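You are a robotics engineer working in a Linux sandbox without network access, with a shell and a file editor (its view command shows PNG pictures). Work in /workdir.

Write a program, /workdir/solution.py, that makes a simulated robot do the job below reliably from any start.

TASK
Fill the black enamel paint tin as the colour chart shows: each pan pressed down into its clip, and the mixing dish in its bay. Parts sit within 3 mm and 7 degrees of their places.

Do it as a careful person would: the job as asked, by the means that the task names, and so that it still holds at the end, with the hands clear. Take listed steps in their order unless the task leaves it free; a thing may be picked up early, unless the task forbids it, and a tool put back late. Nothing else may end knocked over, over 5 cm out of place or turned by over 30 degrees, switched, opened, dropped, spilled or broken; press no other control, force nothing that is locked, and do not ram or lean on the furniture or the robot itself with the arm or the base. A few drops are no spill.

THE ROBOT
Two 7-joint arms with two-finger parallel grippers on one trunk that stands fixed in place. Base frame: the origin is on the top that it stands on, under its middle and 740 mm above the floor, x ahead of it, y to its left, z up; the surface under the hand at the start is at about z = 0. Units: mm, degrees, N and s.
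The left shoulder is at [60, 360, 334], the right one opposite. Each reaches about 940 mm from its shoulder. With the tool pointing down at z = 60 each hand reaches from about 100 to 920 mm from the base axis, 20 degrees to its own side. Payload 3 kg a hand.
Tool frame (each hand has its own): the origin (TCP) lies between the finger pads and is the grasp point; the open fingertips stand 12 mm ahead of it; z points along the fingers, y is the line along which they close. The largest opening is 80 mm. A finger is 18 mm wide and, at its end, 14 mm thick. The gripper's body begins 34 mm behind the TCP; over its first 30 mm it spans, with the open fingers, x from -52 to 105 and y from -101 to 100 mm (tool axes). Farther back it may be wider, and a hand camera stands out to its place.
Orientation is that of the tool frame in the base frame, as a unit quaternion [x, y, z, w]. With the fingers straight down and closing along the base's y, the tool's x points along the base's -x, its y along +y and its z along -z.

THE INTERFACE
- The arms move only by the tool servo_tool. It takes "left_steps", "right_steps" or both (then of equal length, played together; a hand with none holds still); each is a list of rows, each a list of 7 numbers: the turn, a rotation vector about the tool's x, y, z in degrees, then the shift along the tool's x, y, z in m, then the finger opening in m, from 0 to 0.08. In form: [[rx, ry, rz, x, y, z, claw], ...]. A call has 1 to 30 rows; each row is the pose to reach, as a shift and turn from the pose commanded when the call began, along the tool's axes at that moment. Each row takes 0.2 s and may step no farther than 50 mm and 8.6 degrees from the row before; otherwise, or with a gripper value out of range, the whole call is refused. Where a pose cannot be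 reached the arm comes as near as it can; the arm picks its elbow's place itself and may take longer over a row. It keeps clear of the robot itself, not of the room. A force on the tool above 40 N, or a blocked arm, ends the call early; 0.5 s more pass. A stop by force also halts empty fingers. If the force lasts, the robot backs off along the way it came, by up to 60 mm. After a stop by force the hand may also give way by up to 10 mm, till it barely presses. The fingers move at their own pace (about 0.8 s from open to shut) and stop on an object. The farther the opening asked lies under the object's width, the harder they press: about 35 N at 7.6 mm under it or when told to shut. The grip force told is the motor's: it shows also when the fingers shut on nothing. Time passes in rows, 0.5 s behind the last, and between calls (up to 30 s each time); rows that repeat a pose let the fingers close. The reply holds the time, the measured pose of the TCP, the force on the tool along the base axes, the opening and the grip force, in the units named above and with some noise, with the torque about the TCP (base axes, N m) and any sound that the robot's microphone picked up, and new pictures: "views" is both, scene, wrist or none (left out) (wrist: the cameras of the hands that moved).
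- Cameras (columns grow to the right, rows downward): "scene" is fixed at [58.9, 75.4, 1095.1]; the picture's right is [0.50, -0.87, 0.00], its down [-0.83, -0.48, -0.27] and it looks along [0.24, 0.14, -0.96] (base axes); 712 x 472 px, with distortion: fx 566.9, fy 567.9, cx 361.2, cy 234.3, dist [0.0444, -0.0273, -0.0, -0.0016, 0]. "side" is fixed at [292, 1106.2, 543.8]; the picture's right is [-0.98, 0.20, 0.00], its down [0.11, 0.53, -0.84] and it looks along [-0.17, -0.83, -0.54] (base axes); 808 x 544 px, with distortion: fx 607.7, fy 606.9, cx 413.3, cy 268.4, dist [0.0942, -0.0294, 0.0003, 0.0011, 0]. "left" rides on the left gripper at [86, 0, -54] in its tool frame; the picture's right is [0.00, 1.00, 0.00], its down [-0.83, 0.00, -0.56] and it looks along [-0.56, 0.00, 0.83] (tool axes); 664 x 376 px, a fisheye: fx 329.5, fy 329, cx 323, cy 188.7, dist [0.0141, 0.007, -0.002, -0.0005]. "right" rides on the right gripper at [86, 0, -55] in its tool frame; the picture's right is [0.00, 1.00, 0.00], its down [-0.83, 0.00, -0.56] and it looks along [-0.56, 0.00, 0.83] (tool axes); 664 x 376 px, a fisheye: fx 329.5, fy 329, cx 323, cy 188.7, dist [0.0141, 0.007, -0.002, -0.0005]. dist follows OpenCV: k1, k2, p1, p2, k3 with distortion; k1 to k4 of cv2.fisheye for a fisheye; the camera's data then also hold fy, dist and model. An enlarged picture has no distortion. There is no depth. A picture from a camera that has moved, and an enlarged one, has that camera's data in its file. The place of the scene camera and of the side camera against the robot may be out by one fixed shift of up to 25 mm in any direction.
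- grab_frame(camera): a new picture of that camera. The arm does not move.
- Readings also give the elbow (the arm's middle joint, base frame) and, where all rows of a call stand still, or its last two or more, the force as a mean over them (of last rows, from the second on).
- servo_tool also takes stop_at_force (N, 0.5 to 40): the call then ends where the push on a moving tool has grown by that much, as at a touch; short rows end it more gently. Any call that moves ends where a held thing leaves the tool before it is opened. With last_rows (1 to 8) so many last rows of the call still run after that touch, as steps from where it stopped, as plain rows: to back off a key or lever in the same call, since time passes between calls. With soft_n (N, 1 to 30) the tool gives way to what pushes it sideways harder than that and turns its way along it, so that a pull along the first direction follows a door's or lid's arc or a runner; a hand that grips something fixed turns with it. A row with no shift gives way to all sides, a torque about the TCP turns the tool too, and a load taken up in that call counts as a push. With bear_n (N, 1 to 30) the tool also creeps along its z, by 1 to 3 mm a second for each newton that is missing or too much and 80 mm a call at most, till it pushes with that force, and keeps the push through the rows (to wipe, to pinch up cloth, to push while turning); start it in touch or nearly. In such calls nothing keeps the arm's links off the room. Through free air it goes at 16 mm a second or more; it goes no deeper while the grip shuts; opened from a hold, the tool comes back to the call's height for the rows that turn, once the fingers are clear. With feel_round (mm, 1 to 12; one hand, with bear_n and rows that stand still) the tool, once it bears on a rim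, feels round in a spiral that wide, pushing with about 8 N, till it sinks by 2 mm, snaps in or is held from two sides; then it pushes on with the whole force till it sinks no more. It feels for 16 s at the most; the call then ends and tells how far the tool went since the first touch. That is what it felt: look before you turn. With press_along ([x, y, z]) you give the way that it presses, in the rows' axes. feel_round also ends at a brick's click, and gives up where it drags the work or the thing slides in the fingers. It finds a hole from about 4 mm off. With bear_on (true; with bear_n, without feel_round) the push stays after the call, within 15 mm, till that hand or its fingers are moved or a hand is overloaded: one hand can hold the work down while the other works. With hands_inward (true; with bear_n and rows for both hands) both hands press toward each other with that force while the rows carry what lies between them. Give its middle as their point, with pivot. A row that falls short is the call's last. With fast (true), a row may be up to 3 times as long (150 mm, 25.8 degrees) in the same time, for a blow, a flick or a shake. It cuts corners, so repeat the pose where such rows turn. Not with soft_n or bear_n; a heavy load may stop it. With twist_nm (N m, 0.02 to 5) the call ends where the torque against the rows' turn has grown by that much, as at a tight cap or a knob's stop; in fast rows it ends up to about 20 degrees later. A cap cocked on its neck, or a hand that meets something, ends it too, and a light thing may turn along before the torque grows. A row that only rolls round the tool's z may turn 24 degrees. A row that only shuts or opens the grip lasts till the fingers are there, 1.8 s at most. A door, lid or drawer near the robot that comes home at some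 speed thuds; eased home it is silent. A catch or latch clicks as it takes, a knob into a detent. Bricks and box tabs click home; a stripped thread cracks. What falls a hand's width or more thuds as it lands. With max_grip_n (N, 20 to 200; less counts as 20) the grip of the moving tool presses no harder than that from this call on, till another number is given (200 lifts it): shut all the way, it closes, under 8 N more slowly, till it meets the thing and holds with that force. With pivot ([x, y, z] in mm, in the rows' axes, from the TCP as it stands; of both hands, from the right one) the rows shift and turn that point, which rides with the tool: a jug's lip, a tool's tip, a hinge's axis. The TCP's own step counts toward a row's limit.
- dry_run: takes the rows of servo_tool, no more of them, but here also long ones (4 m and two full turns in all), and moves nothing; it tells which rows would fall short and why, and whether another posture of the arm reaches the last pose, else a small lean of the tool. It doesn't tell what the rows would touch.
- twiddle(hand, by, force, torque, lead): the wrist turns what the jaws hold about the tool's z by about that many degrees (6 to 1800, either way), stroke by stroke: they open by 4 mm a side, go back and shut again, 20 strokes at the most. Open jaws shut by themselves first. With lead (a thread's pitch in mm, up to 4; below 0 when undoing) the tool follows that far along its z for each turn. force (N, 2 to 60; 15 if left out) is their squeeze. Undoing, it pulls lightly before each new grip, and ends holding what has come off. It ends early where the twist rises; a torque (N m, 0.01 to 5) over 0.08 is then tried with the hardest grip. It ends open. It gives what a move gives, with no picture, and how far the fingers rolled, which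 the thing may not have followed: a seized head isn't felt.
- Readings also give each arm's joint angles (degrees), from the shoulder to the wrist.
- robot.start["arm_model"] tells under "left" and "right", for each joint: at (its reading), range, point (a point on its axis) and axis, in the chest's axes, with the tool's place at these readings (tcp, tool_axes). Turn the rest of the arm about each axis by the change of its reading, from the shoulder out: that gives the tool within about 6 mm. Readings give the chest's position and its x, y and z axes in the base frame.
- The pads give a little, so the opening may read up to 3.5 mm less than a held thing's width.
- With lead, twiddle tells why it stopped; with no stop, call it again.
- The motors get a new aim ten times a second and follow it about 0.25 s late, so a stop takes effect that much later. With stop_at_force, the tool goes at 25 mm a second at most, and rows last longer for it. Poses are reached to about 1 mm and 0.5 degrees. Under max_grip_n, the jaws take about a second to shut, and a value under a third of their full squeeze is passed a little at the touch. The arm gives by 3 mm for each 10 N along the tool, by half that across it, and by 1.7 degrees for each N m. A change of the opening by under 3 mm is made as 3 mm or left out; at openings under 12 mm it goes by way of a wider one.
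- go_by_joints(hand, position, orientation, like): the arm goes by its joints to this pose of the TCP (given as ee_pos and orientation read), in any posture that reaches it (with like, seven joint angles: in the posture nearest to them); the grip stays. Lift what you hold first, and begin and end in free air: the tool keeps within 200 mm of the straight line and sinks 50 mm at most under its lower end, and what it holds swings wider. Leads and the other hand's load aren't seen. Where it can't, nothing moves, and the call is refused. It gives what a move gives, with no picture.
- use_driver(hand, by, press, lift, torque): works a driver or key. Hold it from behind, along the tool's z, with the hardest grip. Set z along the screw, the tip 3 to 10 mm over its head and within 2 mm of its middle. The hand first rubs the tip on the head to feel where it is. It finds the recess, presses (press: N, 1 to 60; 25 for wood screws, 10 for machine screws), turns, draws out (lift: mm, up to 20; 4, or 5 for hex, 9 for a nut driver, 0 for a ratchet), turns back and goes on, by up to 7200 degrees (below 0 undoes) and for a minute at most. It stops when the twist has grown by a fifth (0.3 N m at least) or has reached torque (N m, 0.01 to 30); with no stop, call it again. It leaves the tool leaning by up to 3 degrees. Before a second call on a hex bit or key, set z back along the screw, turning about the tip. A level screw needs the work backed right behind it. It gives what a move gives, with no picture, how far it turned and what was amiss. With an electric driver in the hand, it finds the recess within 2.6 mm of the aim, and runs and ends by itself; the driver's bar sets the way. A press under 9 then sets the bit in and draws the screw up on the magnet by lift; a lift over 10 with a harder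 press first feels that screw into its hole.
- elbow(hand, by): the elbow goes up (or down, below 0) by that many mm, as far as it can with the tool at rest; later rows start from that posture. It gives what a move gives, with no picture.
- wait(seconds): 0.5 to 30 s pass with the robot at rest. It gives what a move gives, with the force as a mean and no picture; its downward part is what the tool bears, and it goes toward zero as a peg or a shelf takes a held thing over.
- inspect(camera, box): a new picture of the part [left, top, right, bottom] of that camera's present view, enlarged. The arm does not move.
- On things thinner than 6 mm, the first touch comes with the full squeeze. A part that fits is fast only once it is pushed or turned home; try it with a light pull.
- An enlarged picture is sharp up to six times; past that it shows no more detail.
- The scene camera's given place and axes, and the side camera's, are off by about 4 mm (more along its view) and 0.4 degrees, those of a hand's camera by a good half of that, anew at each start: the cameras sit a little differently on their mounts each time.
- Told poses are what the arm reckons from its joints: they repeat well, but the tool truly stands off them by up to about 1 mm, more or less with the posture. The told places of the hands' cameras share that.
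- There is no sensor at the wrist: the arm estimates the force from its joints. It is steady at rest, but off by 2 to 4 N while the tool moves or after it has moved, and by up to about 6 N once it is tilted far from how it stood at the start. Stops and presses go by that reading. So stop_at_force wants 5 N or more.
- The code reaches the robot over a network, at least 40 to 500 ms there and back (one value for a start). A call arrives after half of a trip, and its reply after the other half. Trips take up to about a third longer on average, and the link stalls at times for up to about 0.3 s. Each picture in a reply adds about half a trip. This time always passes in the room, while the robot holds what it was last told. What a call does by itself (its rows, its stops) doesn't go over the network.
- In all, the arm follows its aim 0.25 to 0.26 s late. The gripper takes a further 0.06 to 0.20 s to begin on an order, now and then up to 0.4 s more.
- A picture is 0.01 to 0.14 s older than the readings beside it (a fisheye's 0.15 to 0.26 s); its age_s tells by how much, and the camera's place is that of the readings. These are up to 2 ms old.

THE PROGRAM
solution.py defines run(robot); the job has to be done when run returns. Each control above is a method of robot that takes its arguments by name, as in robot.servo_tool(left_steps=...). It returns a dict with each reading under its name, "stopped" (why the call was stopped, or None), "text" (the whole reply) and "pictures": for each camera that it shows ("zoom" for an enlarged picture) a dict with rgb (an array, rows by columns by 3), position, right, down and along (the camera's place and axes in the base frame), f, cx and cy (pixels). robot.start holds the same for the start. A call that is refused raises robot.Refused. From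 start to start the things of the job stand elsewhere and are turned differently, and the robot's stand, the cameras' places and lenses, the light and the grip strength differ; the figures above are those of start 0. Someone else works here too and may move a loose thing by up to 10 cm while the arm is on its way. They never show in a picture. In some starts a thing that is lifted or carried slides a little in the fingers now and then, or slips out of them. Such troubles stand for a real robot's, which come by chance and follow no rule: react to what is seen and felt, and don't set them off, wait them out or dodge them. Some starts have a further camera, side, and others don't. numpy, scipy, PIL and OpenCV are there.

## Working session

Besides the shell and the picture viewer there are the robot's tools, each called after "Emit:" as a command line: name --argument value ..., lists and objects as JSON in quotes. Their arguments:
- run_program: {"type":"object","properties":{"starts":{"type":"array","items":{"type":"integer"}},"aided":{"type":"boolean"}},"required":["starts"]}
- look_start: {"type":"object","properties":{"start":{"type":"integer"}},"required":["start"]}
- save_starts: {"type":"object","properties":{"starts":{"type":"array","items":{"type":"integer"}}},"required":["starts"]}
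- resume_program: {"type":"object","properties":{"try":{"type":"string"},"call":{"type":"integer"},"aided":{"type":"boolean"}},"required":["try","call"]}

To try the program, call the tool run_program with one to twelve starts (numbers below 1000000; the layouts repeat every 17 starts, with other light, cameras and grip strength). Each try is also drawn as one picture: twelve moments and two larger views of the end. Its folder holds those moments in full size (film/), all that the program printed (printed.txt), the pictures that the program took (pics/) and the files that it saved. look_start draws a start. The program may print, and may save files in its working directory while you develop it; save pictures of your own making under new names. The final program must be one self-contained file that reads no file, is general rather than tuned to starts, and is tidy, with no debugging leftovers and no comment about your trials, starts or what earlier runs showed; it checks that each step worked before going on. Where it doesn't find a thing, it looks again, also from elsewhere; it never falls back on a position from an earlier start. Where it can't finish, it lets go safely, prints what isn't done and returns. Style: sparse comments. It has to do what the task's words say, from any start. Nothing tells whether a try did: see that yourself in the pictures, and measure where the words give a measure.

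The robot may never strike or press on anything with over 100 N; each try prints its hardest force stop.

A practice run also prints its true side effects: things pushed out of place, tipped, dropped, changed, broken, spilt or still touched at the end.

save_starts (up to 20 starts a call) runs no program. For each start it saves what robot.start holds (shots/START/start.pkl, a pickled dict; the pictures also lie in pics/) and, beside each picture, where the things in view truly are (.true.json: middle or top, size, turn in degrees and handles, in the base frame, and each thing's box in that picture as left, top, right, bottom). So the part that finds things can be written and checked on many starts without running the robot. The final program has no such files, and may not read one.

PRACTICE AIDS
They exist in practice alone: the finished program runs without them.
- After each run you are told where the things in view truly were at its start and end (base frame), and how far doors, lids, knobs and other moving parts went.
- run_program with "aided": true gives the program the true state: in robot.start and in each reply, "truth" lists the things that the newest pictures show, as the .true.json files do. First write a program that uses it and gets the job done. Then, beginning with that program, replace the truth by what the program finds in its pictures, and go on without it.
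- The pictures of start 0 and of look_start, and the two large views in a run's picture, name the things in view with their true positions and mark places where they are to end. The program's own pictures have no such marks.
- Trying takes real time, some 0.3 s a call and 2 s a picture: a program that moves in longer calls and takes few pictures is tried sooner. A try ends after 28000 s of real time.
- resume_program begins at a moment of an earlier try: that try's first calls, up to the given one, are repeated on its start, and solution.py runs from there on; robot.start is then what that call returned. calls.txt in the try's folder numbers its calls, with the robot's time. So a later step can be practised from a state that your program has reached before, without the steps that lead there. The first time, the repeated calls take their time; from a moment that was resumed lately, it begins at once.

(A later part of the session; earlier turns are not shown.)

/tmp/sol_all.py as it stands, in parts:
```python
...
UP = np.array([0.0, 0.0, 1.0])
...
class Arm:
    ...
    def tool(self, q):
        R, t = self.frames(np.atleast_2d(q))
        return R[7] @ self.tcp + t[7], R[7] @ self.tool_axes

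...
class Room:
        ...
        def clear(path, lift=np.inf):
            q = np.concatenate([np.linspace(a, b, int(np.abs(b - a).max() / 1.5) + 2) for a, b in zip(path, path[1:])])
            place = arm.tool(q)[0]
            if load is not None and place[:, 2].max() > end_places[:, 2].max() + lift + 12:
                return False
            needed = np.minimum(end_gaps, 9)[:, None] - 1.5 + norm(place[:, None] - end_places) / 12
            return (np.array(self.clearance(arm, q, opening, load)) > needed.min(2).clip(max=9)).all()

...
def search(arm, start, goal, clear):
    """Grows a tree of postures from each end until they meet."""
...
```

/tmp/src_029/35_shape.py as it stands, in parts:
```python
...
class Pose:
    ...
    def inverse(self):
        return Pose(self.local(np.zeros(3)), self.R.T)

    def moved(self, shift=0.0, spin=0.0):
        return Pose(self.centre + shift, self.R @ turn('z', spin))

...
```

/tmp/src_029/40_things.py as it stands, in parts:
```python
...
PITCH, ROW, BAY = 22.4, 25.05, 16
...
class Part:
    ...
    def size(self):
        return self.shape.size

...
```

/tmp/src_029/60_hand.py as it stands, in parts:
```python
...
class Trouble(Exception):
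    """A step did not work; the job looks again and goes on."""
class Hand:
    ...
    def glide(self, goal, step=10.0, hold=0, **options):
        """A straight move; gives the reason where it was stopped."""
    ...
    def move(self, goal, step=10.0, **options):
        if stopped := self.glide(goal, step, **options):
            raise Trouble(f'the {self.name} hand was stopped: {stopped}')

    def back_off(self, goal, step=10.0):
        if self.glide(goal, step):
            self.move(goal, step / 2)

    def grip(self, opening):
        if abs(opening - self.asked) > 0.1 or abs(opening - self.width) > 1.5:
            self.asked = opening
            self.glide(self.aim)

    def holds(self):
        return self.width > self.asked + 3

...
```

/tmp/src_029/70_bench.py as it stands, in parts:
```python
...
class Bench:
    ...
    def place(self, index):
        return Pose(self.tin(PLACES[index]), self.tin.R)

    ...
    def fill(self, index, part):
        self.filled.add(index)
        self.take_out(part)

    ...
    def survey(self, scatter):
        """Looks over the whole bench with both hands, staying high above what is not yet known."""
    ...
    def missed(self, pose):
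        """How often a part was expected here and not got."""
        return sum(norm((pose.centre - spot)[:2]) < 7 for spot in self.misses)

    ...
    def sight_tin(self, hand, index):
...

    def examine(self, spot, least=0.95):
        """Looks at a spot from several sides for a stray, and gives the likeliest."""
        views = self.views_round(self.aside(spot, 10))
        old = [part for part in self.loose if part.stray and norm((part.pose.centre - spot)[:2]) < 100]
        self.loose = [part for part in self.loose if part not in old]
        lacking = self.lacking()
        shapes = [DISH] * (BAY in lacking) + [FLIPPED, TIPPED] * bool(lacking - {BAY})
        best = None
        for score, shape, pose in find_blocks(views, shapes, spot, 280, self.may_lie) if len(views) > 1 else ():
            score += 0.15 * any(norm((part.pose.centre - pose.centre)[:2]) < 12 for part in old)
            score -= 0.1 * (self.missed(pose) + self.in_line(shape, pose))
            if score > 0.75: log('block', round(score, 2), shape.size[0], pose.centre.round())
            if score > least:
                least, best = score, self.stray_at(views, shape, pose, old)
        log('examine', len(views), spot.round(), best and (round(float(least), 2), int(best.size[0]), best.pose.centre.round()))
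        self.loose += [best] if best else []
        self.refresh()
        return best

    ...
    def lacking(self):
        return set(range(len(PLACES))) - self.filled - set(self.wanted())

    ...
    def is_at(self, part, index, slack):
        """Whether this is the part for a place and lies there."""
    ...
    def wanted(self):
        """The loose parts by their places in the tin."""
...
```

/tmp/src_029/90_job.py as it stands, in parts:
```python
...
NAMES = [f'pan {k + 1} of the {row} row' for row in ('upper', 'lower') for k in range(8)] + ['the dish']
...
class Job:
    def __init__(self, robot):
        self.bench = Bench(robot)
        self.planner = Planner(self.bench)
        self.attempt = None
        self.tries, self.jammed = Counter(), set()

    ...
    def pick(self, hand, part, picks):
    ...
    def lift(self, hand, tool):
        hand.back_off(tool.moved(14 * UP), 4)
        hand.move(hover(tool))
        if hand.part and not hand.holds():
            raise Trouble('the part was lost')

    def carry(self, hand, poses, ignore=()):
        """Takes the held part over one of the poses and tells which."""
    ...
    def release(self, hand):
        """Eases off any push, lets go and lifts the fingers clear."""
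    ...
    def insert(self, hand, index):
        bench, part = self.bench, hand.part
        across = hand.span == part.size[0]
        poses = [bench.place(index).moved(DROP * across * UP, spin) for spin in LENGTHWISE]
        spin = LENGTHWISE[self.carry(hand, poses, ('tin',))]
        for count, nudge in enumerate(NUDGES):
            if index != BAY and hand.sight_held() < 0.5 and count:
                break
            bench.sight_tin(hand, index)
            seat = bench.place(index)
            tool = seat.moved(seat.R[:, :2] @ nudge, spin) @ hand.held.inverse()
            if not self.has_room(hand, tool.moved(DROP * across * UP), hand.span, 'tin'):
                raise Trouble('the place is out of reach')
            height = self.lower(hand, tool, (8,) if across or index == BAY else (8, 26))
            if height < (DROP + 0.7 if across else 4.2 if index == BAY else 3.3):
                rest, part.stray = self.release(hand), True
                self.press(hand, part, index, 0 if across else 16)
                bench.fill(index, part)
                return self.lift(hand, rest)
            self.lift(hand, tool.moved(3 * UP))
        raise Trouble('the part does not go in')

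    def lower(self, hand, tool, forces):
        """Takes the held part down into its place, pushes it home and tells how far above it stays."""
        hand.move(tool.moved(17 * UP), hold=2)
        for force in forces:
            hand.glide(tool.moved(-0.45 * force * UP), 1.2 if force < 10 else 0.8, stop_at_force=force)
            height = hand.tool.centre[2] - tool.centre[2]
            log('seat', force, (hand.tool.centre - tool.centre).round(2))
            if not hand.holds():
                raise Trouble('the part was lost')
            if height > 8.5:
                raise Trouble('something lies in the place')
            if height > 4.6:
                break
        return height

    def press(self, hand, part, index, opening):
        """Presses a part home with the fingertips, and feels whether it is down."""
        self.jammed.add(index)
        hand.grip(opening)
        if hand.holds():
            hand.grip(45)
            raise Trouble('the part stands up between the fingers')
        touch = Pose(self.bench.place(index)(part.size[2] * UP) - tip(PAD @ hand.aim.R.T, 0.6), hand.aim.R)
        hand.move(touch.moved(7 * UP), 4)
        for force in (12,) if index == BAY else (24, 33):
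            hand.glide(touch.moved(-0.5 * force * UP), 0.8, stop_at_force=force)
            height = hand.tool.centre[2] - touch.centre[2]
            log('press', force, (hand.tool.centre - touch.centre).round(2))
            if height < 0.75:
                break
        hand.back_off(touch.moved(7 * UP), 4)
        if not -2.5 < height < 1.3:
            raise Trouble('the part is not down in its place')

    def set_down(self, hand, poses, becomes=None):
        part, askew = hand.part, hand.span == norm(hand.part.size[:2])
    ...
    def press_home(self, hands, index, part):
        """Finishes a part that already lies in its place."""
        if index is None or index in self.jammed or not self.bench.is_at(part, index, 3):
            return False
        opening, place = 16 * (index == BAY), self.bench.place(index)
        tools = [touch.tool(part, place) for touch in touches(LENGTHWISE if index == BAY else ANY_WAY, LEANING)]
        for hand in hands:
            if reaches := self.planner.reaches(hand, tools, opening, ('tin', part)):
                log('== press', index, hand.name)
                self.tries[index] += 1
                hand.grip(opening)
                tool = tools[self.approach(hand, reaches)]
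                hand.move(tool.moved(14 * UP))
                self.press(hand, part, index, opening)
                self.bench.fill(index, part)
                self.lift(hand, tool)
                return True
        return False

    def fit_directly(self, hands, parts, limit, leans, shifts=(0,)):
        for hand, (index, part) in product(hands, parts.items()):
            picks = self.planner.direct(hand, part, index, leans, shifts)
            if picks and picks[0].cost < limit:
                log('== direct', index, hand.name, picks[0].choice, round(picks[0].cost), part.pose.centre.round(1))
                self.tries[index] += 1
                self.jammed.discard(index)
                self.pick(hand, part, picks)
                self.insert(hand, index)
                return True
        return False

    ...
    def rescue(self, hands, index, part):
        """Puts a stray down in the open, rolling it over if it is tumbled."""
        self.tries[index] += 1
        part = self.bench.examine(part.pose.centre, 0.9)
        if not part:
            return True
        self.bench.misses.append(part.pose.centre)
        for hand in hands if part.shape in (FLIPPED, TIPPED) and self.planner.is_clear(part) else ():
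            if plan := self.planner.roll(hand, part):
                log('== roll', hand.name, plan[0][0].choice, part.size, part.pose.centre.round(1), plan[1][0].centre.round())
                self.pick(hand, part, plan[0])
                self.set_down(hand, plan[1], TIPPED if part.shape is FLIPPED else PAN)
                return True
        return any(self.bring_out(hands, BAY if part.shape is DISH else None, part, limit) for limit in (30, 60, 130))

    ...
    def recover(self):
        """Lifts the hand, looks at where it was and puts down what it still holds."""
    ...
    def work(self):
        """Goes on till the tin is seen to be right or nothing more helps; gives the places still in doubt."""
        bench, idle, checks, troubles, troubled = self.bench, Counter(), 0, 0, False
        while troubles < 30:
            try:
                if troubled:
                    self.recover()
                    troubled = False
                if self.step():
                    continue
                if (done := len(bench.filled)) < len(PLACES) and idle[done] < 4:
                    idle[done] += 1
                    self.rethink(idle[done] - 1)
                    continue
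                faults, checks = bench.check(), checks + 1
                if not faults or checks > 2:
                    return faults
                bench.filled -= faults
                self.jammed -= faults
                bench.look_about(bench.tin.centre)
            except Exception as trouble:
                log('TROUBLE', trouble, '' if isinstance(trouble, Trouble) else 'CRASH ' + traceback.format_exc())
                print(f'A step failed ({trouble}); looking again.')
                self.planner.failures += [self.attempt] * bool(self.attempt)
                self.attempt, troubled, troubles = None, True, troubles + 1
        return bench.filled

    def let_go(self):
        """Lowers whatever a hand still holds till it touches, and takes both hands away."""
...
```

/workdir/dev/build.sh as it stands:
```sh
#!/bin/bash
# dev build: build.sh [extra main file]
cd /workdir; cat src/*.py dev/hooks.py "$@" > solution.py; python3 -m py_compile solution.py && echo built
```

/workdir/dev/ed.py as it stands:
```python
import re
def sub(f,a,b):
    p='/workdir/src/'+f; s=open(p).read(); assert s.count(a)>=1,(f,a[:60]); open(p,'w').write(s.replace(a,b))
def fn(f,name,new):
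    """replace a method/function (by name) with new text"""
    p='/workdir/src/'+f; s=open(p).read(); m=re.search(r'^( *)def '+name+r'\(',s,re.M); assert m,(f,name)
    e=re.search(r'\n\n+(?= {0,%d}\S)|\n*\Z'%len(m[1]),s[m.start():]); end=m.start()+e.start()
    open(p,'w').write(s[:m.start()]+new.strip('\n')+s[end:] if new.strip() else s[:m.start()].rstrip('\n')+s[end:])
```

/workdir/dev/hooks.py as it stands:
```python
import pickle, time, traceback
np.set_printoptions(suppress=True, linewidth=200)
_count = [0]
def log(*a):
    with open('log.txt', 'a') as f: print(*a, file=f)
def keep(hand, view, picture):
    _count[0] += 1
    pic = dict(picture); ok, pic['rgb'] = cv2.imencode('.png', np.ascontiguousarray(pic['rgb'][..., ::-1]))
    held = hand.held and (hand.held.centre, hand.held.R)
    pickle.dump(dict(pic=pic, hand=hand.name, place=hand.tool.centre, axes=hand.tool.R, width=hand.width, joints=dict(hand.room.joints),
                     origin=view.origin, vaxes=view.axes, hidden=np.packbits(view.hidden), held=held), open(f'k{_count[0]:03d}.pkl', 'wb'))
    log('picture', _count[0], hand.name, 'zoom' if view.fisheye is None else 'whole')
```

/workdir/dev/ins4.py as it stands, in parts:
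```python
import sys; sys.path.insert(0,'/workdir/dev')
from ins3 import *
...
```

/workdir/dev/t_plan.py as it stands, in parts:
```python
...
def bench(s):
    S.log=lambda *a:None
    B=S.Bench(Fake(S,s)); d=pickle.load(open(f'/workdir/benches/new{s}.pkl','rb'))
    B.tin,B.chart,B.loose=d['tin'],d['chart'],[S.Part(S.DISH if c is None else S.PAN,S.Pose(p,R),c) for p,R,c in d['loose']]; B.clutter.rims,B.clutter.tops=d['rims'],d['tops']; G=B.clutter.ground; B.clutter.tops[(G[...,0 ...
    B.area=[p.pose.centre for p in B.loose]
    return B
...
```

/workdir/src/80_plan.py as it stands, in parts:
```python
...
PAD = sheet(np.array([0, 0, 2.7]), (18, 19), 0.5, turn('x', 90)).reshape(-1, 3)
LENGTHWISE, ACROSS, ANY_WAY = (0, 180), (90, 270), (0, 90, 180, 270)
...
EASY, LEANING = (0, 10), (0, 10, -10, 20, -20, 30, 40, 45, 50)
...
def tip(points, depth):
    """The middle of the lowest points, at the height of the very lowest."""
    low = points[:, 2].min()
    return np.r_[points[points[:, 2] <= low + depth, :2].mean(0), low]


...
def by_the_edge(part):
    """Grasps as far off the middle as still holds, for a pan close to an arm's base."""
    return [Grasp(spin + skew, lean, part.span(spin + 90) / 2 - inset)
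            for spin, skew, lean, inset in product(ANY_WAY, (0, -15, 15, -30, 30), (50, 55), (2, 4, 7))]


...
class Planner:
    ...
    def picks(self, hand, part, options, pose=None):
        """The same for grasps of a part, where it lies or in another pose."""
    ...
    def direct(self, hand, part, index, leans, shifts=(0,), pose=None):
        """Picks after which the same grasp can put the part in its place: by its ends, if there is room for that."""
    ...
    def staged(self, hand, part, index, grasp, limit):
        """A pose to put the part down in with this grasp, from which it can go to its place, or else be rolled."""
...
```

```bash
cd /workdir && python3 - <<'EOF'
import sys; sys.path.insert(0,'/workdir/dev')
from ed import *
J='90_job.py'
sub(J,"self.tries, self.jammed = Counter(), set()","self.tries, self.felt = Counter(), {}")
sub(J,"""            if height > 4.6:
                break
""","""            if not 0.8 < height < 4.6:
                break
""")
fn(J,'press','''
    def press(self, hand, part, index, opening):
        """Presses a part home with the fingertips, and feels how far above its place it stays."""
        self.felt[index] = np.inf
        hand.grip(opening)
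        if hand.holds():
            hand.grip(45)
            raise Trouble('the part stands up between the fingers')
        touch = Pose(self.bench.place(index)(part.size[2] * UP) - tip(PAD @ hand.aim.R.T, 0.6), hand.aim.R)
        hand.move(touch.moved(7 * UP), 4)
        for force, enough in ((12, 1.3),) if index == BAY else ((24, 0.75), (31, 1.1), (33, 1.3)):
            hand.glide(touch.moved(-0.5 * force * UP), 0.8, stop_at_force=force)
            self.felt[index] = min(self.felt[index], hand.tool.centre[2] - touch.centre[2])
            log('press', force, (hand.tool.centre - touch.centre).round(2))
            if self.felt[index] < enough:
                break
        hand.back_off(touch.moved(7 * UP), 4)
        if not -2.5 < self.felt[index] < 1.3:
            raise Trouble('the part is not down in its place')
''')
sub(J,"index in self.jammed or","index in self.felt or")
sub(J,"self.jammed.discard(index)","self.felt.pop(index, None)")
sub(J,"                self.jammed -= faults\n","                self.felt.clear()\n")
sub(J,"""        part = self.bench.examine(part.pose.centre, 0.9)
""","""        jammed = self.felt.get(index, 0) > 1 and self.bench.is_at(part, index, 5) and self.bench.missed(part.pose) < 3
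        part = self.bench.examine(part.pose.centre, 0.9, part if jammed else None)
""")
B='70_bench.py'
sub(B,'''    def examine(self, spot, least=0.95):
        """Looks at a spot from several sides for a stray, and gives the likeliest."""''','''    def examine(self, spot, least=0.95, known=None):
        """Looks at a spot from several sides for a stray, and gives the likeliest, or else one known to be there."""''')
sub(B,"""        best = None
        for score, shape, pose in find_blocks""","""        best = known
        for score, shape, pose in find_blocks""")
EOF
grep -n jammed src/*; dev/build.sh; grep -n "428\.\|429\.\|425\." runs/030_start148/calls.txt; cat dev/main_res.py
```

```text
src/90_job.py:226:        jammed = self.felt.get(index, 0) > 1 and self.bench.is_at(part, index, 5) and self.bench.missed(part.pose) < 3
src/90_job.py:227:        part = self.bench.examine(part.pose.centre, 0.9, part if jammed else None)
built
272:272 425.1 s servo_tool
273:273 428.2 s servo_tool
274:274 429.3 s servo_tool


def run(robot):
    job = Job(robot); B = job.bench; B.survey(0)
    rng = np.random.default_rng(int(abs(B.tin.centre[0]) * 1000) + 7)
    easy = [i for i, p in B.wanted().items() if i != BAY and any((k := job.planner.direct(h, p, i, EASY)) and k[0].cost < 20 for h in B.hands.values())]
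    chosen = [int(i) for i in rng.permutation(easy)[:5]] + [BAY]
    log('CHOSEN', chosen); print('chosen', [NAMES[i] for i in chosen])
    for i in range(17):
        if i not in chosen: job.tries[i] = 10
    dropped = set(); plain = job.insert
    def insert(hand, index):
        if index not in dropped:
            dropped.add(index)
            at = B.tin([rng.uniform(-125, 125), rng.choice([-55, -25, 0, 25, 55, 120]), 0])
            if len(dropped) % 3 == 0 and index != BAY: at = next(job.planner.landings(hand.part, hand.tool.centre))
            job.carry(hand, [Pose(at + (rng.uniform(50, 95) if index != BAY else 14) * UP, turn('z', y + rng.uniform(0, 90))) for y in (0, 90, 180, 270)])
            hand.grip(45); hand.grip(20)
            log('DROP', index, at.round(), hand.tool.centre.round())
            raise Trouble('the part was lost')
        plain(hand, index)
    job.insert = insert
    job.rethink = lambda attempt: B.lacking() and B.search(B.tin([[-60, 30, 0], [60, 30, 0], [0, 120, 0]]), max(0.95 - 0.08 * attempt, 0.8))
    try:
        print('doubt', job.work(), 'missing', [NAMES[i] for i in chosen if i not in B.filled])
    finally:
        job.let_go()
```

```bash
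cd /workdir && cat > dev/main_jam.py <<'EOF'


def run(robot):
    job = Job(robot); B = job.bench; B.survey(0); P = job.planner
    rng = np.random.default_rng(int(abs(B.tin.centre[0]) * 1000) + 7)
    easy = [i for i, p in B.wanted().items() if i != BAY and any((k := P.direct(h, p, i, LEANING)) and k[0].cost < 25 for h in B.hands.values())]
    a = int(rng.integers(0, max(len(easy) - 5, 1))); chosen = easy[a:a + 6]
    log('CHOSEN', chosen); print('chosen', chosen)
    for i in range(17):
        if i not in chosen: job.tries[i] = 10
    for i in chosen[:4]:
        try:
            part = B.wanted()[i]
            options = [g for g in by_the_edge(part) if g.shift >= 7.5 and g.shift != 8]
            for k in rng.permutation(len(options)):
                g = options[k]
                hp = [(h, pk) for h in B.hands.values() if (pk := P.picks(h, part, [g])) and pk[0].cost < 60]
                if hp and (pose := P.staged(hp[0][0], part, i, g, 60)):
                    log('== edge', i, hp[0][0].name, g, part.pose.centre.round(), pose.centre)
                    job.pick(hp[0][0], part, hp[0][1]); job.set_down(hp[0][0], [pose, pose.moved(spin=180)])
                    break
        except (Trouble, KeyError) as e:
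            log('TROUBLE', e); job.recover()
    dropped = set(); plain = job.insert
    def insert(hand, index):
        part = hand.part
        if index not in dropped and hand.span == 30 and len(B.filled) >= 2:
            dropped.add(index)
            spin = LENGTHWISE[job.carry(hand, [B.place(index).moved(0 * UP, s) for s in LENGTHWISE], ('tin',))]
            B.sight_tin(hand, index); seat = B.place(index)
            nudge = np.array([rng.uniform(-1, 1) * rng.choice([1, 3]), rng.uniform(1.8, 4) * rng.choice([-1, 1])])
            tool = seat.moved(seat.R[:, :2] @ nudge, spin) @ hand.held.inverse()
            log('DROP', index, nudge.round(1))
            hand.move(tool.moved(17 * UP), hold=2); hand.glide(tool.moved(6 * UP), 1.2, stop_at_force=6)
            rest, part.stray = job.release(hand), True
            job.press(hand, part, index, 16); B.fill(index, part)
            return job.lift(hand, rest)
        plain(hand, index)
    job.insert = insert
    job.rethink = lambda attempt: B.lacking() and B.search(B.tin([[-60, 30, 0], [60, 30, 0], [0, 120, 0]]), max(0.95 - 0.08 * attempt, 0.8))
    try:
        print('doubt', job.work(), 'missing', [NAMES[i] for i in chosen if i not in B.filled])
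    finally:
        job.let_go()
EOF
dev/build.sh dev/main_jam.py
```

```text
built
```

Emit:
run_program --starts '[148,133,136,138,139,141]'

```text
start 148: the program ran to its end; ended at 835 s after 530 calls; force stops 2, the hardest at 41 N; side effects: none; picture: runs/031_start148/film.png
truly, at the start (base frame, mm): black enamel paint tin middle [279.0, 264.0, 11.0], turned -84.0 degrees; lemon watercolour pan middle [171.0, 358.0, 6.0], turned -160.0 degrees; orange watercolour pan middle [225.0, 457.0, 12.0], turned -15.0 degrees; scarlet watercolour pan middle [76.0, -63.0, 6.0], turned 154.0 degrees; rose watercolour pan middle [78.0, 637.0, 6.0], turned 52.0 degrees; violet watercolour pan middle [482.0, 70.0, 6.0], turned 24.0 degrees; cobalt watercolour pan middle [346.0, -173.0, 6.0], turned -91.0 degrees; sky watercolour pan middle [197.0, -164.0, 6.0], turned -10.0 degrees; teal watercolour pan middle [389.0, 556.0, 6.0], turned -2.0 degrees; lime watercolour pan middle [238.0, 556.0, 12.0], turned -35.0 degrees; ochre watercolour pan middle [321.0, 464.0, 12.0], turned -13.0 degrees; sienna watercolour pan middle [293.0, 691.0, 6.0], turned 100.0 degrees; maroon watercolour pan middle [526.0, 87.0, 6.0], turned 178.0 degrees; grey watercolour pan middle [374.0, 628.0, 6.0], turned 171.0 degrees; black watercolour pan middle [275.0, -199.0, 6.0], turned -78.0 degrees; white watercolour pan middle [298.0, -4.0, 12.0], turned -124.0 degrees
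truly, at the end (base frame, mm): black enamel paint tin middle [279.0, 266.0, 11.0], turned -84.0 degrees; lemon watercolour pan middle [171.0, 358.0, 6.0], turned -160.0 degrees; orange watercolour pan middle [225.0, 457.0, 12.0], turned -15.0 degrees; scarlet watercolour pan middle [76.0, -63.0, 6.0], turned 154.0 degrees; rose watercolour pan middle [78.0, 637.0, 6.0], turned 52.0 degrees; violet watercolour pan middle [302.0, 287.0, 14.0], turned 96.0 degrees; cobalt watercolour pan middle [304.0, 265.0, 14.0], turned -84.0 degrees; sky watercolour pan middle [306.0, 243.0, 14.0], turned 96.0 degrees; teal watercolour pan middle [309.0, 220.0, 14.0], turned 96.0 degrees; lime watercolour pan middle [242.0, 372.0, 14.0], turned -84.0 degrees; forest watercolour pan middle [36.0, 231.0, 6.0], turned 82.0 degrees; ochre watercolour pan middle [321.0, 464.0, 12.0], turned -13.0 degrees; sienna watercolour pan middle [293.0, 691.0, 6.0], turned 100.0 degrees; maroon watercolour pan middle [526.0, 87.0, 6.0], turned 178.0 degrees; grey watercolour pan middle [254.0, 260.0, 14.0], turned 96.0 degrees; black watercolour pan middle [275.0, -199.0, 6.0], turned -78.0 degrees
chosen [4, 5, 6, 7, 8, 13]
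A step failed (the part is not down in its place); looking again.
A step failed (the part is not down in its place); looking again.
A step failed (the part is not down in its place); looking again.
doubt set() missing []

start 133: the program ran to its end; ended at 773 s after 433 calls; force stops 1, the hardest at 44 N; side effects: none; picture: runs/031_start133/film.png
truly, at the start (base frame, mm): black enamel paint tin middle [292.0, 357.0, 11.0], turned -78.0 degrees; lemon watercolour pan middle [164.0, 286.0, 6.0], turned 176.0 degrees; orange watercolour pan middle [393.0, 590.0, 6.0], turned -109.0 degrees; scarlet watercolour pan middle [444.0, 129.0, 6.0], turned 1.0 degrees; rose watercolour pan middle [394.0, 541.0, 6.0], turned -81.0 degrees; violet watercolour pan middle [574.0, 79.0, 6.0], turned -54.0 degrees; cobalt watercolour pan middle [277.0, -37.0, 6.0], turned -8.0 degrees; sky watercolour pan middle [326.0, 31.0, 12.0], turned -112.0 degrees; teal watercolour pan middle [353.0, 763.0, 6.0], turned 18.0 degrees; lime watercolour pan middle [130.0, 544.0, 6.0], turned -82.0 degrees; forest watercolour pan middle [336.0, 177.0, 12.0], turned 75.0 degrees; ochre watercolour pan middle [431.0, 648.0, 6.0], turned 140.0 degrees; sienna watercolour pan middle [322.0, 632.0, 12.0], turned -164.0 degrees; maroon watercolour pan middle [246.0, 163.0, 12.0], turned -101.0 degrees; grey watercolour pan middle [22.0, 696.0, 6.0], turned -84.0 degrees; black watercolour pan middle [401.0, -50.0, 6.0], turned -123.0 degrees
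truly, at the end (base frame, mm): black enamel paint tin middle [293.0, 358.0, 11.0], turned -78.0 degrees; lemon watercolour pan middle [164.0, 286.0, 6.0], turned 176.0 degrees; orange watercolour pan middle [393.0, 590.0, 6.0], turned -109.0 degrees; scarlet watercolour pan middle [304.0, 425.0, 14.0], turned -78.0 degrees; rose watercolour pan middle [309.0, 404.0, 14.0], turned -78.0 degrees; violet watercolour pan middle [314.0, 382.0, 14.0], turned 102.0 degrees; cobalt watercolour pan middle [277.0, -37.0, 6.0], turned -8.0 degrees; sky watercolour pan middle [323.0, 338.0, 14.0], turned 102.0 degrees; teal watercolour pan middle [328.0, 315.0, 14.0], turned 102.0 degrees; lime watercolour pan middle [130.0, 544.0, 6.0], turned -82.0 degrees; forest watercolour pan middle [336.0, 177.0, 12.0], turned 75.0 degrees; ochre watercolour pan middle [431.0, 648.0, 6.0], turned 140.0 degrees; sienna watercolour pan middle [322.0, 632.0, 12.0], turned -164.0 degrees; maroon watercolour pan middle [265.0, 371.0, 14.0], turned 102.0 degrees; grey watercolour pan middle [22.0, 696.0, 6.0], turned -84.0 degrees; black watercolour pan middle [401.0, -50.0, 6.0], turned -123.0 degrees
chosen [2, 3, 4, 6, 7, 12]
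A step failed (the part is not down in its place); looking again.
A step failed (the part is not down in its place); looking again.
doubt set() missing []

start 136: the program ran to its end; ended at 887 s after 550 calls; force stops 3, the hardest at 43 N; side effects: none; picture: runs/031_start136/film.png
truly, at the start (base frame, mm): black enamel paint tin middle [302.0, 264.0, 11.0], turned -97.0 degrees; lemon watercolour pan middle [371.0, 436.0, 6.0], turned -129.0 degrees; orange watercolour pan middle [388.0, 541.0, 6.0], turned 117.0 degrees; scarlet watercolour pan middle [348.0, 63.0, 12.0], turned -91.0 degrees; rose watercolour pan middle [382.0, 592.0, 6.0], turned -86.0 degrees; violet watercolour pan middle [226.0, -80.0, 12.0], turned -26.0 degrees; cobalt watercolour pan middle [174.0, -173.0, 6.0], turned -64.0 degrees; sky watercolour pan middle [448.0, 95.0, 6.0], turned -130.0 degrees; teal watercolour pan middle [108.0, 605.0, 6.0], turned -154.0 degrees; lime watercolour pan middle [236.0, 562.0, 12.0], turned -33.0 degrees; forest watercolour pan middle [537.0, -60.0, 6.0], turned -81.0 degrees; ochre watercolour pan middle [258.0, 679.0, 6.0], turned 36.0 degrees; sienna watercolour pan middle [422.0, 441.0, 6.0], turned -78.0 degrees; maroon watercolour pan middle [83.0, -21.0, 6.0], turned -144.0 degrees; grey watercolour pan middle [229.0, 507.0, 12.0], turned -160.0 degrees; black watercolour pan middle [270.0, -196.0, 6.0], turned -174.0 degrees
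truly, at the end (base frame, mm): black enamel paint tin middle [302.0, 264.0, 11.0], turned -97.0 degrees; lemon watercolour pan middle [371.0, 436.0, 6.0], turned -129.0 degrees; orange watercolour pan middle [388.0, 541.0, 6.0], turned 117.0 degrees; scarlet watercolour pan middle [348.0, 63.0, 12.0], turned -91.0 degrees; rose watercolour pan middle [382.0, 592.0, 6.0], turned -86.0 degrees; violet watercolour pan middle [226.0, -80.0, 12.0], turned -26.0 degrees; cobalt watercolour pan middle [174.0, -173.0, 6.0], turned -64.0 degrees; sky watercolour pan middle [448.0, 95.0, 6.0], turned -130.0 degrees; teal watercolour pan middle [320.0, 213.0, 14.0], turned 83.0 degrees; lime watercolour pan middle [236.0, 562.0, 12.0], turned -33.0 degrees; forest watercolour pan middle [288.0, 353.0, 14.0], turned -97.0 degrees; ochre watercolour pan middle [285.0, 331.0, 14.0], turned -97.0 degrees; sienna watercolour pan middle [422.0, 441.0, 6.0], turned -78.0 degrees; maroon watercolour pan middle [279.0, 286.0, 14.0], turned -97.0 degrees; grey watercolour pan middle [276.0, 263.0, 14.0], turned 83.0 degrees; black watercolour pan middle [270.0, -196.0, 6.0], turned -174.0 degrees
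chosen [7, 9, 10, 12, 13, 15]
A step failed (the part is not where it was); looking again.
A step failed (the part is not down in its place); looking again.
A step failed (the part is not down in its place); looking again.
A step failed (the part is not down in its place); looking again.
A step failed (the hand did not get to the part); looking again.
doubt set() missing []

start 138: the program ran to its end; ended at 1171 s after 638 calls; force stops 0; side effects: none; picture: runs/031_start138/film.png
truly, at the start (base frame, mm): black enamel paint tin middle [273.0, 160.0, 11.0], turned -89.0 degrees; lemon watercolour pan middle [401.0, 548.0, 6.0], turned 1.0 degrees; scarlet watercolour pan middle [263.0, -131.0, 12.0], turned 26.0 degrees; rose watercolour pan middle [236.0, 499.0, 12.0], turned -103.0 degrees; violet watercolour pan middle [84.0, 104.0, 6.0], turned -73.0 degrees; cobalt watercolour pan middle [288.0, -55.0, 12.0], turned 151.0 degrees; sky watercolour pan middle [246.0, -23.0, 12.0], turned -95.0 degrees; teal watercolour pan middle [158.0, 102.0, 6.0], turned 9.0 degrees; lime watercolour pan middle [408.0, 342.0, 6.0], turned -137.0 degrees; forest watercolour pan middle [79.0, 36.0, 6.0], turned 87.0 degrees; ochre watercolour pan middle [113.0, 237.0, 6.0], turned -6.0 degrees; sienna watercolour pan middle [408.0, 400.0, 6.0], turned -10.0 degrees; maroon watercolour pan middle [180.0, -224.0, 6.0], turned -166.0 degrees; grey watercolour pan middle [305.0, 568.0, 6.0], turned -79.0 degrees; black watercolour pan middle [85.0, -49.0, 6.0], turned -37.0 degrees; white watercolour pan middle [257.0, -253.0, 6.0], turned 13.0 degrees
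truly, at the end (base frame, mm): black enamel paint tin middle [271.0, 160.0, 11.0], turned -89.0 degrees; lemon watercolour pan middle [401.0, 548.0, 6.0], turned 1.0 degrees; orange watercolour pan middle [76.0, 468.0, 6.0], turned -76.0 degrees; scarlet watercolour pan middle [263.0, -131.0, 12.0], turned 26.0 degrees; rose watercolour pan middle [236.0, 499.0, 12.0], turned -103.0 degrees; violet watercolour pan middle [84.0, 104.0, 6.0], turned -73.0 degrees; cobalt watercolour pan middle [288.0, -55.0, 12.0], turned 151.0 degrees; sky watercolour pan middle [246.0, -23.0, 12.0], turned -95.0 degrees; teal watercolour pan middle [298.0, 112.0, 14.0], turned -89.0 degrees; lime watercolour pan middle [244.0, 269.0, 14.0], turned 91.0 degrees; forest watercolour pan middle [79.0, 36.0, 6.0], turned 87.0 degrees; ochre watercolour pan middle [113.0, 237.0, 6.0], turned -6.0 degrees; sienna watercolour pan middle [245.0, 200.0, 14.0], turned 91.0 degrees; maroon watercolour pan middle [246.0, 179.0, 14.0], turned -89.0 degrees; grey watercolour pan middle [246.0, 156.0, 14.0], turned -89.0 degrees; black watercolour pan middle [247.0, 134.0, 14.0], turned 91.0 degrees
chosen [7, 8, 11, 12, 13, 14]
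A step failed (the part is not down in its place); looking again.
A step failed (the part is not down in its place); looking again.
A step failed (the fingers did not close on the part); looking again.
A step failed (the part is not down in its place); looking again.
A step failed (the fingers did not close on the part); looking again.
A step failed (the part is not down in its place); looking again.
doubt set() missing []

start 139: the program ran to its end; ended at 859 s after 456 calls; force stops 1, the hardest at 234 N; side effects: none; picture: runs/031_start139/film.png
truly, at the start (base frame, mm): black enamel paint tin middle [314.0, 67.0, 11.0], turned -168.0 degrees; lemon watercolour pan middle [449.0, 229.0, 6.0], turned -123.0 degrees; orange watercolour pan middle [441.0, 460.0, 6.0], turned -3.0 degrees; scarlet watercolour pan middle [315.0, -329.0, 6.0], turned -34.0 degrees; rose watercolour pan middle [513.0, 351.0, 6.0], turned -62.0 degrees; violet watercolour pan middle [440.0, -179.0, 6.0], turned 8.0 degrees; cobalt watercolour pan middle [404.0, -319.0, 6.0], turned -113.0 degrees; sky watercolour pan middle [296.0, -238.0, 12.0], turned -29.0 degrees; teal watercolour pan middle [252.0, 334.0, 12.0], turned 70.0 degrees; lime watercolour pan middle [164.0, 442.0, 6.0], turned -43.0 degrees; forest watercolour pan middle [293.0, -161.0, 12.0], turned -167.0 degrees; ochre watercolour pan middle [265.0, 489.0, 6.0], turned 80.0 degrees; sienna watercolour pan middle [351.0, 348.0, 12.0], turned -11.0 degrees; maroon watercolour pan middle [108.0, -103.0, 6.0], turned -152.0 degrees; grey watercolour pan middle [189.0, 387.0, 6.0], turned 140.0 degrees; black watercolour pan middle [169.0, -69.0, 6.0], turned 42.0 degrees
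truly, at the end (base frame, mm): black enamel paint tin middle [301.0, 49.0, 11.0], turned -164.0 degrees; lemon watercolour pan middle [449.0, 229.0, 6.0], turned -123.0 degrees; orange watercolour pan middle [441.0, 460.0, 6.0], turned -3.0 degrees; scarlet watercolour pan middle [315.0, -329.0, 6.0], turned -34.0 degrees; rose watercolour pan middle [347.0, 36.0, 14.0], turned 16.0 degrees; violet watercolour pan middle [325.0, 30.0, 14.0], turned 16.0 degrees; cobalt watercolour pan middle [304.0, 24.0, 14.0], turned 16.0 degrees; sky watercolour pan middle [282.0, 18.0, 14.0], turned 16.0 degrees; teal watercolour pan middle [252.0, 334.0, 12.0], turned 70.0 degrees; lime watercolour pan middle [164.0, 442.0, 6.0], turned -43.0 degrees; forest watercolour pan middle [309.0, -197.0, 12.0], turned -105.0 degrees; ochre watercolour pan middle [355.0, 90.0, 15.0], turned 16.0 degrees; sienna watercolour pan middle [334.0, 84.0, 14.0], turned -164.0 degrees; maroon watercolour pan middle [108.0, -103.0, 6.0], turned -152.0 degrees; grey watercolour pan middle [189.0, 387.0, 6.0], turned 140.0 degrees; black watercolour pan middle [169.0, -69.0, 6.0], turned 42.0 degrees
chosen [3, 4, 5, 6, 10, 11]
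A step failed (the part is not down in its place); looking again.
A step failed (the part is not down in its place); looking again.
A step failed (the part is not down in its place); looking again.
doubt set() missing []

start 141: the program ran to its end; ended at 784 s after 513 calls; force stops 2, the hardest at 42 N; side effects: none; picture: runs/031_start141/film.png
truly, at the start (base frame, mm): black enamel paint tin middle [307.0, 157.0, 11.0], turned -85.0 degrees; lemon watercolour pan middle [460.0, 550.0, 6.0], turned 39.0 degrees; orange watercolour pan middle [169.0, 29.0, 6.0], turned 165.0 degrees; scarlet watercolour pan middle [25.0, -151.0, 6.0], turned -169.0 degrees; rose watercolour pan middle [404.0, 591.0, 6.0], turned 164.0 degrees; violet watercolour pan middle [297.0, -129.0, 12.0], turned 177.0 degrees; cobalt watercolour pan middle [288.0, -29.0, 12.0], turned 144.0 degrees; sky watercolour pan middle [221.0, -271.0, 6.0], turned -91.0 degrees; teal watercolour pan middle [180.0, 543.0, 6.0], turned -143.0 degrees; lime watercolour pan middle [435.0, 368.0, 6.0], turned 114.0 degrees; forest watercolour pan middle [467.0, -22.0, 6.0], turned 158.0 degrees; ochre watercolour pan middle [447.0, 425.0, 6.0], turned 40.0 degrees; sienna watercolour pan middle [329.0, 353.0, 12.0], turned 160.0 degrees; maroon watercolour pan middle [475.0, -232.0, 6.0], turned -44.0 degrees; grey watercolour pan middle [185.0, 314.0, 6.0], turned 167.0 degrees; black watercolour pan middle [177.0, -226.0, 6.0], turned -78.0 degrees
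truly, at the end (base frame, mm): black enamel paint tin middle [307.0, 158.0, 11.0], turned -84.0 degrees; lemon watercolour pan middle [460.0, 550.0, 6.0], turned 39.0 degrees; orange watercolour pan middle [169.0, 29.0, 6.0], turned 165.0 degrees; scarlet watercolour pan middle [25.0, -151.0, 6.0], turned -169.0 degrees; rose watercolour pan middle [404.0, 591.0, 6.0], turned 164.0 degrees; violet watercolour pan middle [297.0, -129.0, 12.0], turned 177.0 degrees; cobalt watercolour pan middle [288.0, -29.0, 12.0], turned 144.0 degrees; sky watercolour pan middle [334.0, 134.0, 14.0], turned -84.0 degrees; teal watercolour pan middle [337.0, 111.0, 14.0], turned 96.0 degrees; lime watercolour pan middle [271.0, 264.0, 14.0], turned 96.0 degrees; forest watercolour pan middle [273.0, 242.0, 14.0], turned -84.0 degrees; ochre watercolour pan middle [276.0, 219.0, 14.0], turned 96.0 degrees; sienna watercolour pan middle [278.0, 197.0, 14.0], turned -84.0 degrees; maroon watercolour pan middle [475.0, -232.0, 6.0], turned -44.0 degrees; grey watercolour pan middle [185.0, 314.0, 6.0], turned 167.0 degrees; black watercolour pan middle [177.0, -226.0, 6.0], turned -78.0 degrees
chosen [6, 7, 8, 9, 10, 11]
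A step failed (the part is not down in its place); looking again.
A step failed (the part is not down in its place); looking again.
A step failed (the hand did not get to the part); looking again.
A step failed (the part is not down in its place); looking again.
doubt set() missing []
```

```bash
cd /workdir; n=$(grep -n "234 N" runs/031_start139/log.txt | cut -d: -f1); sed -n "$((n-22)),$((n+8))p" runs/031_start139/log.txt | sed 's/ q [-0-9 ]* F/ F/' | cut -c1-170; sed -n "${n}p" runs/031_start139/log.txt; for s in 148 133 136 138 139 141; do echo; echo $s; grep -E "DROP|^press|passed its limit" runs/031_start$s/log.txt | sed 's/.*limit at \([0-9]*\) N.*/STOP\1/; s/  */ /g; s/press/p/' | tr '\n' ' ' | sed 's/DROP/\nDROP/g' | cut -c1-200; done
```

```text
sight [ 140.6 -170.5    0. ] [ 141.37 -170.78   -0.63] 90.3 20 0.76
    432.8 l [ 141.5 -170.8   32.4] w 34.2 F [1.2, -2.1, -0.1]  
    435.3 l [ 141.5 -170.9   20.4] w 34.2 F [-0.6, -0.6, 0.6]  
there [ 0.14 -0.28  0.02]
    437.2 l [ 141.5 -171.    20.5] w 29.1 F [-0.6, -0.7, 0.7]  
picture 66 left zoom
    439.7 l [ 141.4 -171.1   34.8] w 29.1 F [-0.5, -1.1, -2.0]  
    441.2 l [ 141.1 -165.3   61.8] w 29.1 F [2.1, -1.9, -1.2]  
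    444.7 l [287.7  35.6  70.3] w 29.1 F [-1.2, -1.6, -1.3]  
picture 67 left zoom
tin [314.97  66.9    0.  ] -167.29 45 0.46
DROP 6 [-0.8 -3.6]
    447.2 l [294.1  40.3  45.4] w 29.1 F [-0.5, -1.4, -0.4]  
    450.2 l [294.3  40.4  34.9] w 29.1 F [1.5, -0.3, 2.8]  
    452.0 l [294.3  40.5  34.8] w 34.9 F [1.8, -0.4, 1.9]  
    453.8 l [294.2  40.3  46.7] w 34.9 F [-0.7, -0.7, 0.8]  
    455.3 l [294.2  40.2  46.7] w 16.0 F [-0.9, -0.7, 0.7]  
    456.8 l [300.   38.1  40.8] w 16.0 F [-1.0, -0.2, -0.1]  
    460.2 l [300.   38.1  40.3] w 16.0 F [-1.4, 0.7, 5.1] stopped in row 12 (left hand): the force on the tool changed by as much as was asked; the commanded pose now lie
press 24 [-0.12  0.23  6.72]
    464.3 l [299.8  37.3  40. ] w 16.3 F [-2.7, -0.3, 9.1] stopped in row 16 (left hand): the force on the tool changed by as much as was asked; the commanded pose now li
press 31 [-0.32 -0.57  6.42]
    468.2 l [300.2  36.5  38.7] w 16.6 F [3.4, -1.7, 2.9] stopped in row 15 (left hand): the force on the tool passed its limit at 234 N (the readings are from after the 
press 33 [ 0.08 -1.37  5.12]
    469.8 l [300.1  38.   41. ] w 16.3 F [0.9, -0.6, 1.6]  
TROUBLE the part is not down in its place 
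    471.6 l [299.9  39.3  55.1] w 15.7 F [0.2, -2.1, 0.3]  
    473.3 l [294.7  38.5  90.1] w 15.7 F [-0.8, 0.7, -0.5]  
    475.7 l [257.8   3.9 225.8] w 15.7 F [-1.1, 1.5, 1.8]  
picture 68 left whole
picture 69 left zoom
    468.2 l [300.2  36.5  38.7] w 16.6 q 68 18 -16 153 -30 7 -84 F [3.4, -1.7, 2.9] stopped in row 15 (left hand): the force on the tool passed its limit at 234 N (the readings are from after the stop); the commanded pose is now the measured one 

148
p 24 [-0.31 0.2 0.1 ] STOP40 p 24 [-0.27 0.42 0.06] 
DROP 7 [-2.3 -4. ] p 24 [0.53 0.38 6.52] p 31 [0.93 0.28 6.32] STOP41 p 33 [1.83 0.58 6.02] p 24 [ 0.25 -0.19 0.12] 
DROP 6 [0.1 2.9] p 24 [0.92 0.95 6.13] p 31 [1.12 0.75 6.13] p 33 [0.92 0.85 6.03] p 24 [-0.57 -0.57 0.02] p 24 [0.51 0.31 1.61] p 31 [ 0.91 -0.49 -0.19] 
DROP 13 [-0.8 2.2] p 24 [ 0.8 -0.38 6.27] p 31 [ 1.1 -0.58 5.97] p 33 [0.3 0.22 4.67] p 24 [0.14 0.26 0. ] 

133
p 24 [0.01 0.32 0.4 ] p 24 [-0.11 0.23 0.3 ] 
DROP 12 [ 0.7 -3.4] p 24 [0.25 1.13 5.92] p 31 [-0.45 2.73 5.92] p 33 [-1.05 2.93 6.12] 
DROP 2 [2.2 3. ] p 24 [-0.7 0.59 2.16] p 31 [-0.4 -0.11 2.36] p 33 [ 0.1 -1.41 0.56] p 24 [-0.46 1.2 0.1 ] 
DROP 7 [ 1. -2.7] p 24 [ 0.41 -0.3 6.13] p 31 [ 1.21 -0.2 6.03] STOP44 p 33 [ 2.11 -0.2 5.93] p 24 [0.11 0.43 0.1 ] 
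DROP 3 [-2.4 -3.6] p 24 [0.16 0.04 5.36] p 31 [ 0.16 0.24 -0.14] 

136
p 24 [0.28 0.43 0. ] p 24 [ 0.46 0.33 -0.4 ] 
DROP 15 [-0.4 -3.2] p 24 [-0.23 0.56 6.42] p 31 [ 0.37 -0.34 5.92] p 33 [ 0.27 -0.34 5.62] p 24 [-0.49 0.22 -0.3 ] 
DROP 13 [ 2.6 -3. ] p 24 [ 0.43 -0.76 -0.39] STOP40 
DROP 7 [-3. -2.8] p 24 [ 0.36 -1.08 5.81] p 31 [ 0.46 -1.18 5.71] STOP41 p 33 [ 1.06 -2.98 5.61] p 24 [-0.32 0.63 -0.38] 
DROP 10 [-0.7 -3.5] p 24 [ 0.34 -0.52 5.81] p 31 [ 0.64 -1.62 5.71] STOP43 p 33 [ 1.14 -2.72 5.51] p 24 [ 0.35 0.13 -0.28] 

138
p 24 [-0.29 0.12 0.3 ] p 24 [0.41 1.39 0.22] 
DROP 11 [-0.8 3.2] p 24 [0.75 0.47 6.62] p 31 [1.45 1.07 6.42] p 33 [2.95 0.87 6.32] p 24 [ 0.09 -0.08 0.4 ] 
DROP 12 [-0.7 -3.6] p 24 [-0.72 -0.6 6.33] p 31 [ 0.38 -0.7 6.03] p 33 [ 0.28 -0.3 5.93] p 24 [0.67 0.36 0.32] 
DROP 13 [0.1 3.9] p 24 [ 1.63 -0.77 6.13] p 31 [0.33 0.13 4.63] p 33 [ 0.53 -1.57 1.73] p 24 [-0.33 0.04 0.3 ] 
DROP 14 [ 0.7 -3.3] p 24 [-0.33 -0.34 6.27] p 31 [-0.43 -1.14 6.07] p 33 [-0.63 -1.64 5.67] p 24 [ 0.54 -0.05 -0.18] 

139
p 24 [ 0.73 0.25 -0.4 ] p 24 [-0.25 0.7 -0.18] 
DROP 11 [-1.7 -3.9] p 24 [0.72 2.28 5.62] p 31 [0.22 4.38 5.52] p 33 [0.32 6.48 5.22] 
DROP 6 [-0.8 -3.6] p 24 [-0.12 0.23 6.72] p 31 [-0.32 -0.57 6.42] STOP234 p 33 [ 0.08 -1.37 5.12] p 24 [ 0.33 0.38 -0.4 ] p 24 [ 0.06 0.08 -0.2 ] 
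DROP 5 [ 1.9 -2.3] p 24 [0.95 1.7 5.87] p 31 [1.15 1.8 5.57] p 33 [1.85 2. 5.57] p 24 [-0.32 -0.08 -0.28] 
DROP 10 [ 0.7 -3.5] p 24 [ 0.76 -0.77 6.16] p 31 [1.46 0.03 4.56] p 33 [2.76 0.13 0.56] 

141
p 24 [-0.04 0.37 -0.18] p 24 [0.44 0.04 0.1 ] 
DROP 11 [ 0.7 -4. ] p 24 [1.15 0.46 6.42] p 31 [1.05 2.56 6.22] p 33 [1.65 5.96 6.12] p 24 [ 0.8 0.11 -0.2 ] 
DROP 7 [0.1 2.1] p 24 [-0.08 -0.65 -0.19] 
DROP 8 [-0.6 -3.2] p 24 [ 0.44 -0.59 5.77] p 31 [ 0.94 -1.29 6.17] STOP41 p 33 [ 1.44 -1.79 6.07] p 24 [0.48 0.14 0.2 ] 
DROP 10 [-1.1 2.3] p 24 [ 1.19 -0.82 6.13] p 31 [ 1.09 -0.82 5.83] STOP42 p 33 [ 1.09 -1.22 5.73] p 24 [ 0.62 -0.03 0. ] 
```

```bash
cd /workdir && python3 - <<'EOF'
import sys; sys.path.insert(0,'/workdir/dev')
from ed import *
J='90_job.py'
sub(J,"else (8, 26))","else (8, 16, 26))")
fn(J,'press','''
    def press(self, hand, part, index, opening):
        """Presses a part home with the fingertips and feels its height; one that stands on its clip isn't forced."""
        height = self.felt[index] = np.inf
        hand.grip(opening)
        if hand.holds():
            hand.grip(45)
            raise Trouble('the part stands up between the fingers')
        touch = Pose(self.bench.place(index)(part.size[2] * UP) - tip(PAD @ hand.aim.R.T, 0.6), hand.aim.R)
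        hand.move(touch.moved(9 * UP), 4)
        for force in (12,) if index == BAY else (15, 24, 30):
            hand.glide(touch.moved(-0.5 * force * UP), 0.8, stop_at_force=force)
            before, height = height, min(height, hand.tool.centre[2] - touch.centre[2])
            log('press', force, (hand.tool.centre - touch.centre).round(2))
            if not 0.45 < height < 5 or before - 0.25 < height < 1.3:
                break
        self.felt[index] = height
        hand.back_off(touch.moved(9 * UP), 4)
        if not -2.5 < height < 1.3:
            raise Trouble('the part is not down in its place')
''')
EOF
dev/build.sh; python3 -c "print([(n,n%17) for n in range(137,175)])"
```

```text
built
[(137, 1), (138, 2), (139, 3), (140, 4), (141, 5), (142, 6), (143, 7), (144, 8), (145, 9), (146, 10), (147, 11), (148, 12), (149, 13), (150, 14), (151, 15), (152, 16), (153, 0), (154, 1), (155, 2), (156, 3), (157, 4), (158, 5), (159, 6), (160, 7), (161, 8), (162, 9), (163, 10), (164, 11), (165, 12), (166, 13), (167, 14), (168, 15), (169, 16), (170, 0), (171, 1), (172, 2), (173, 3), (174, 4)]
```

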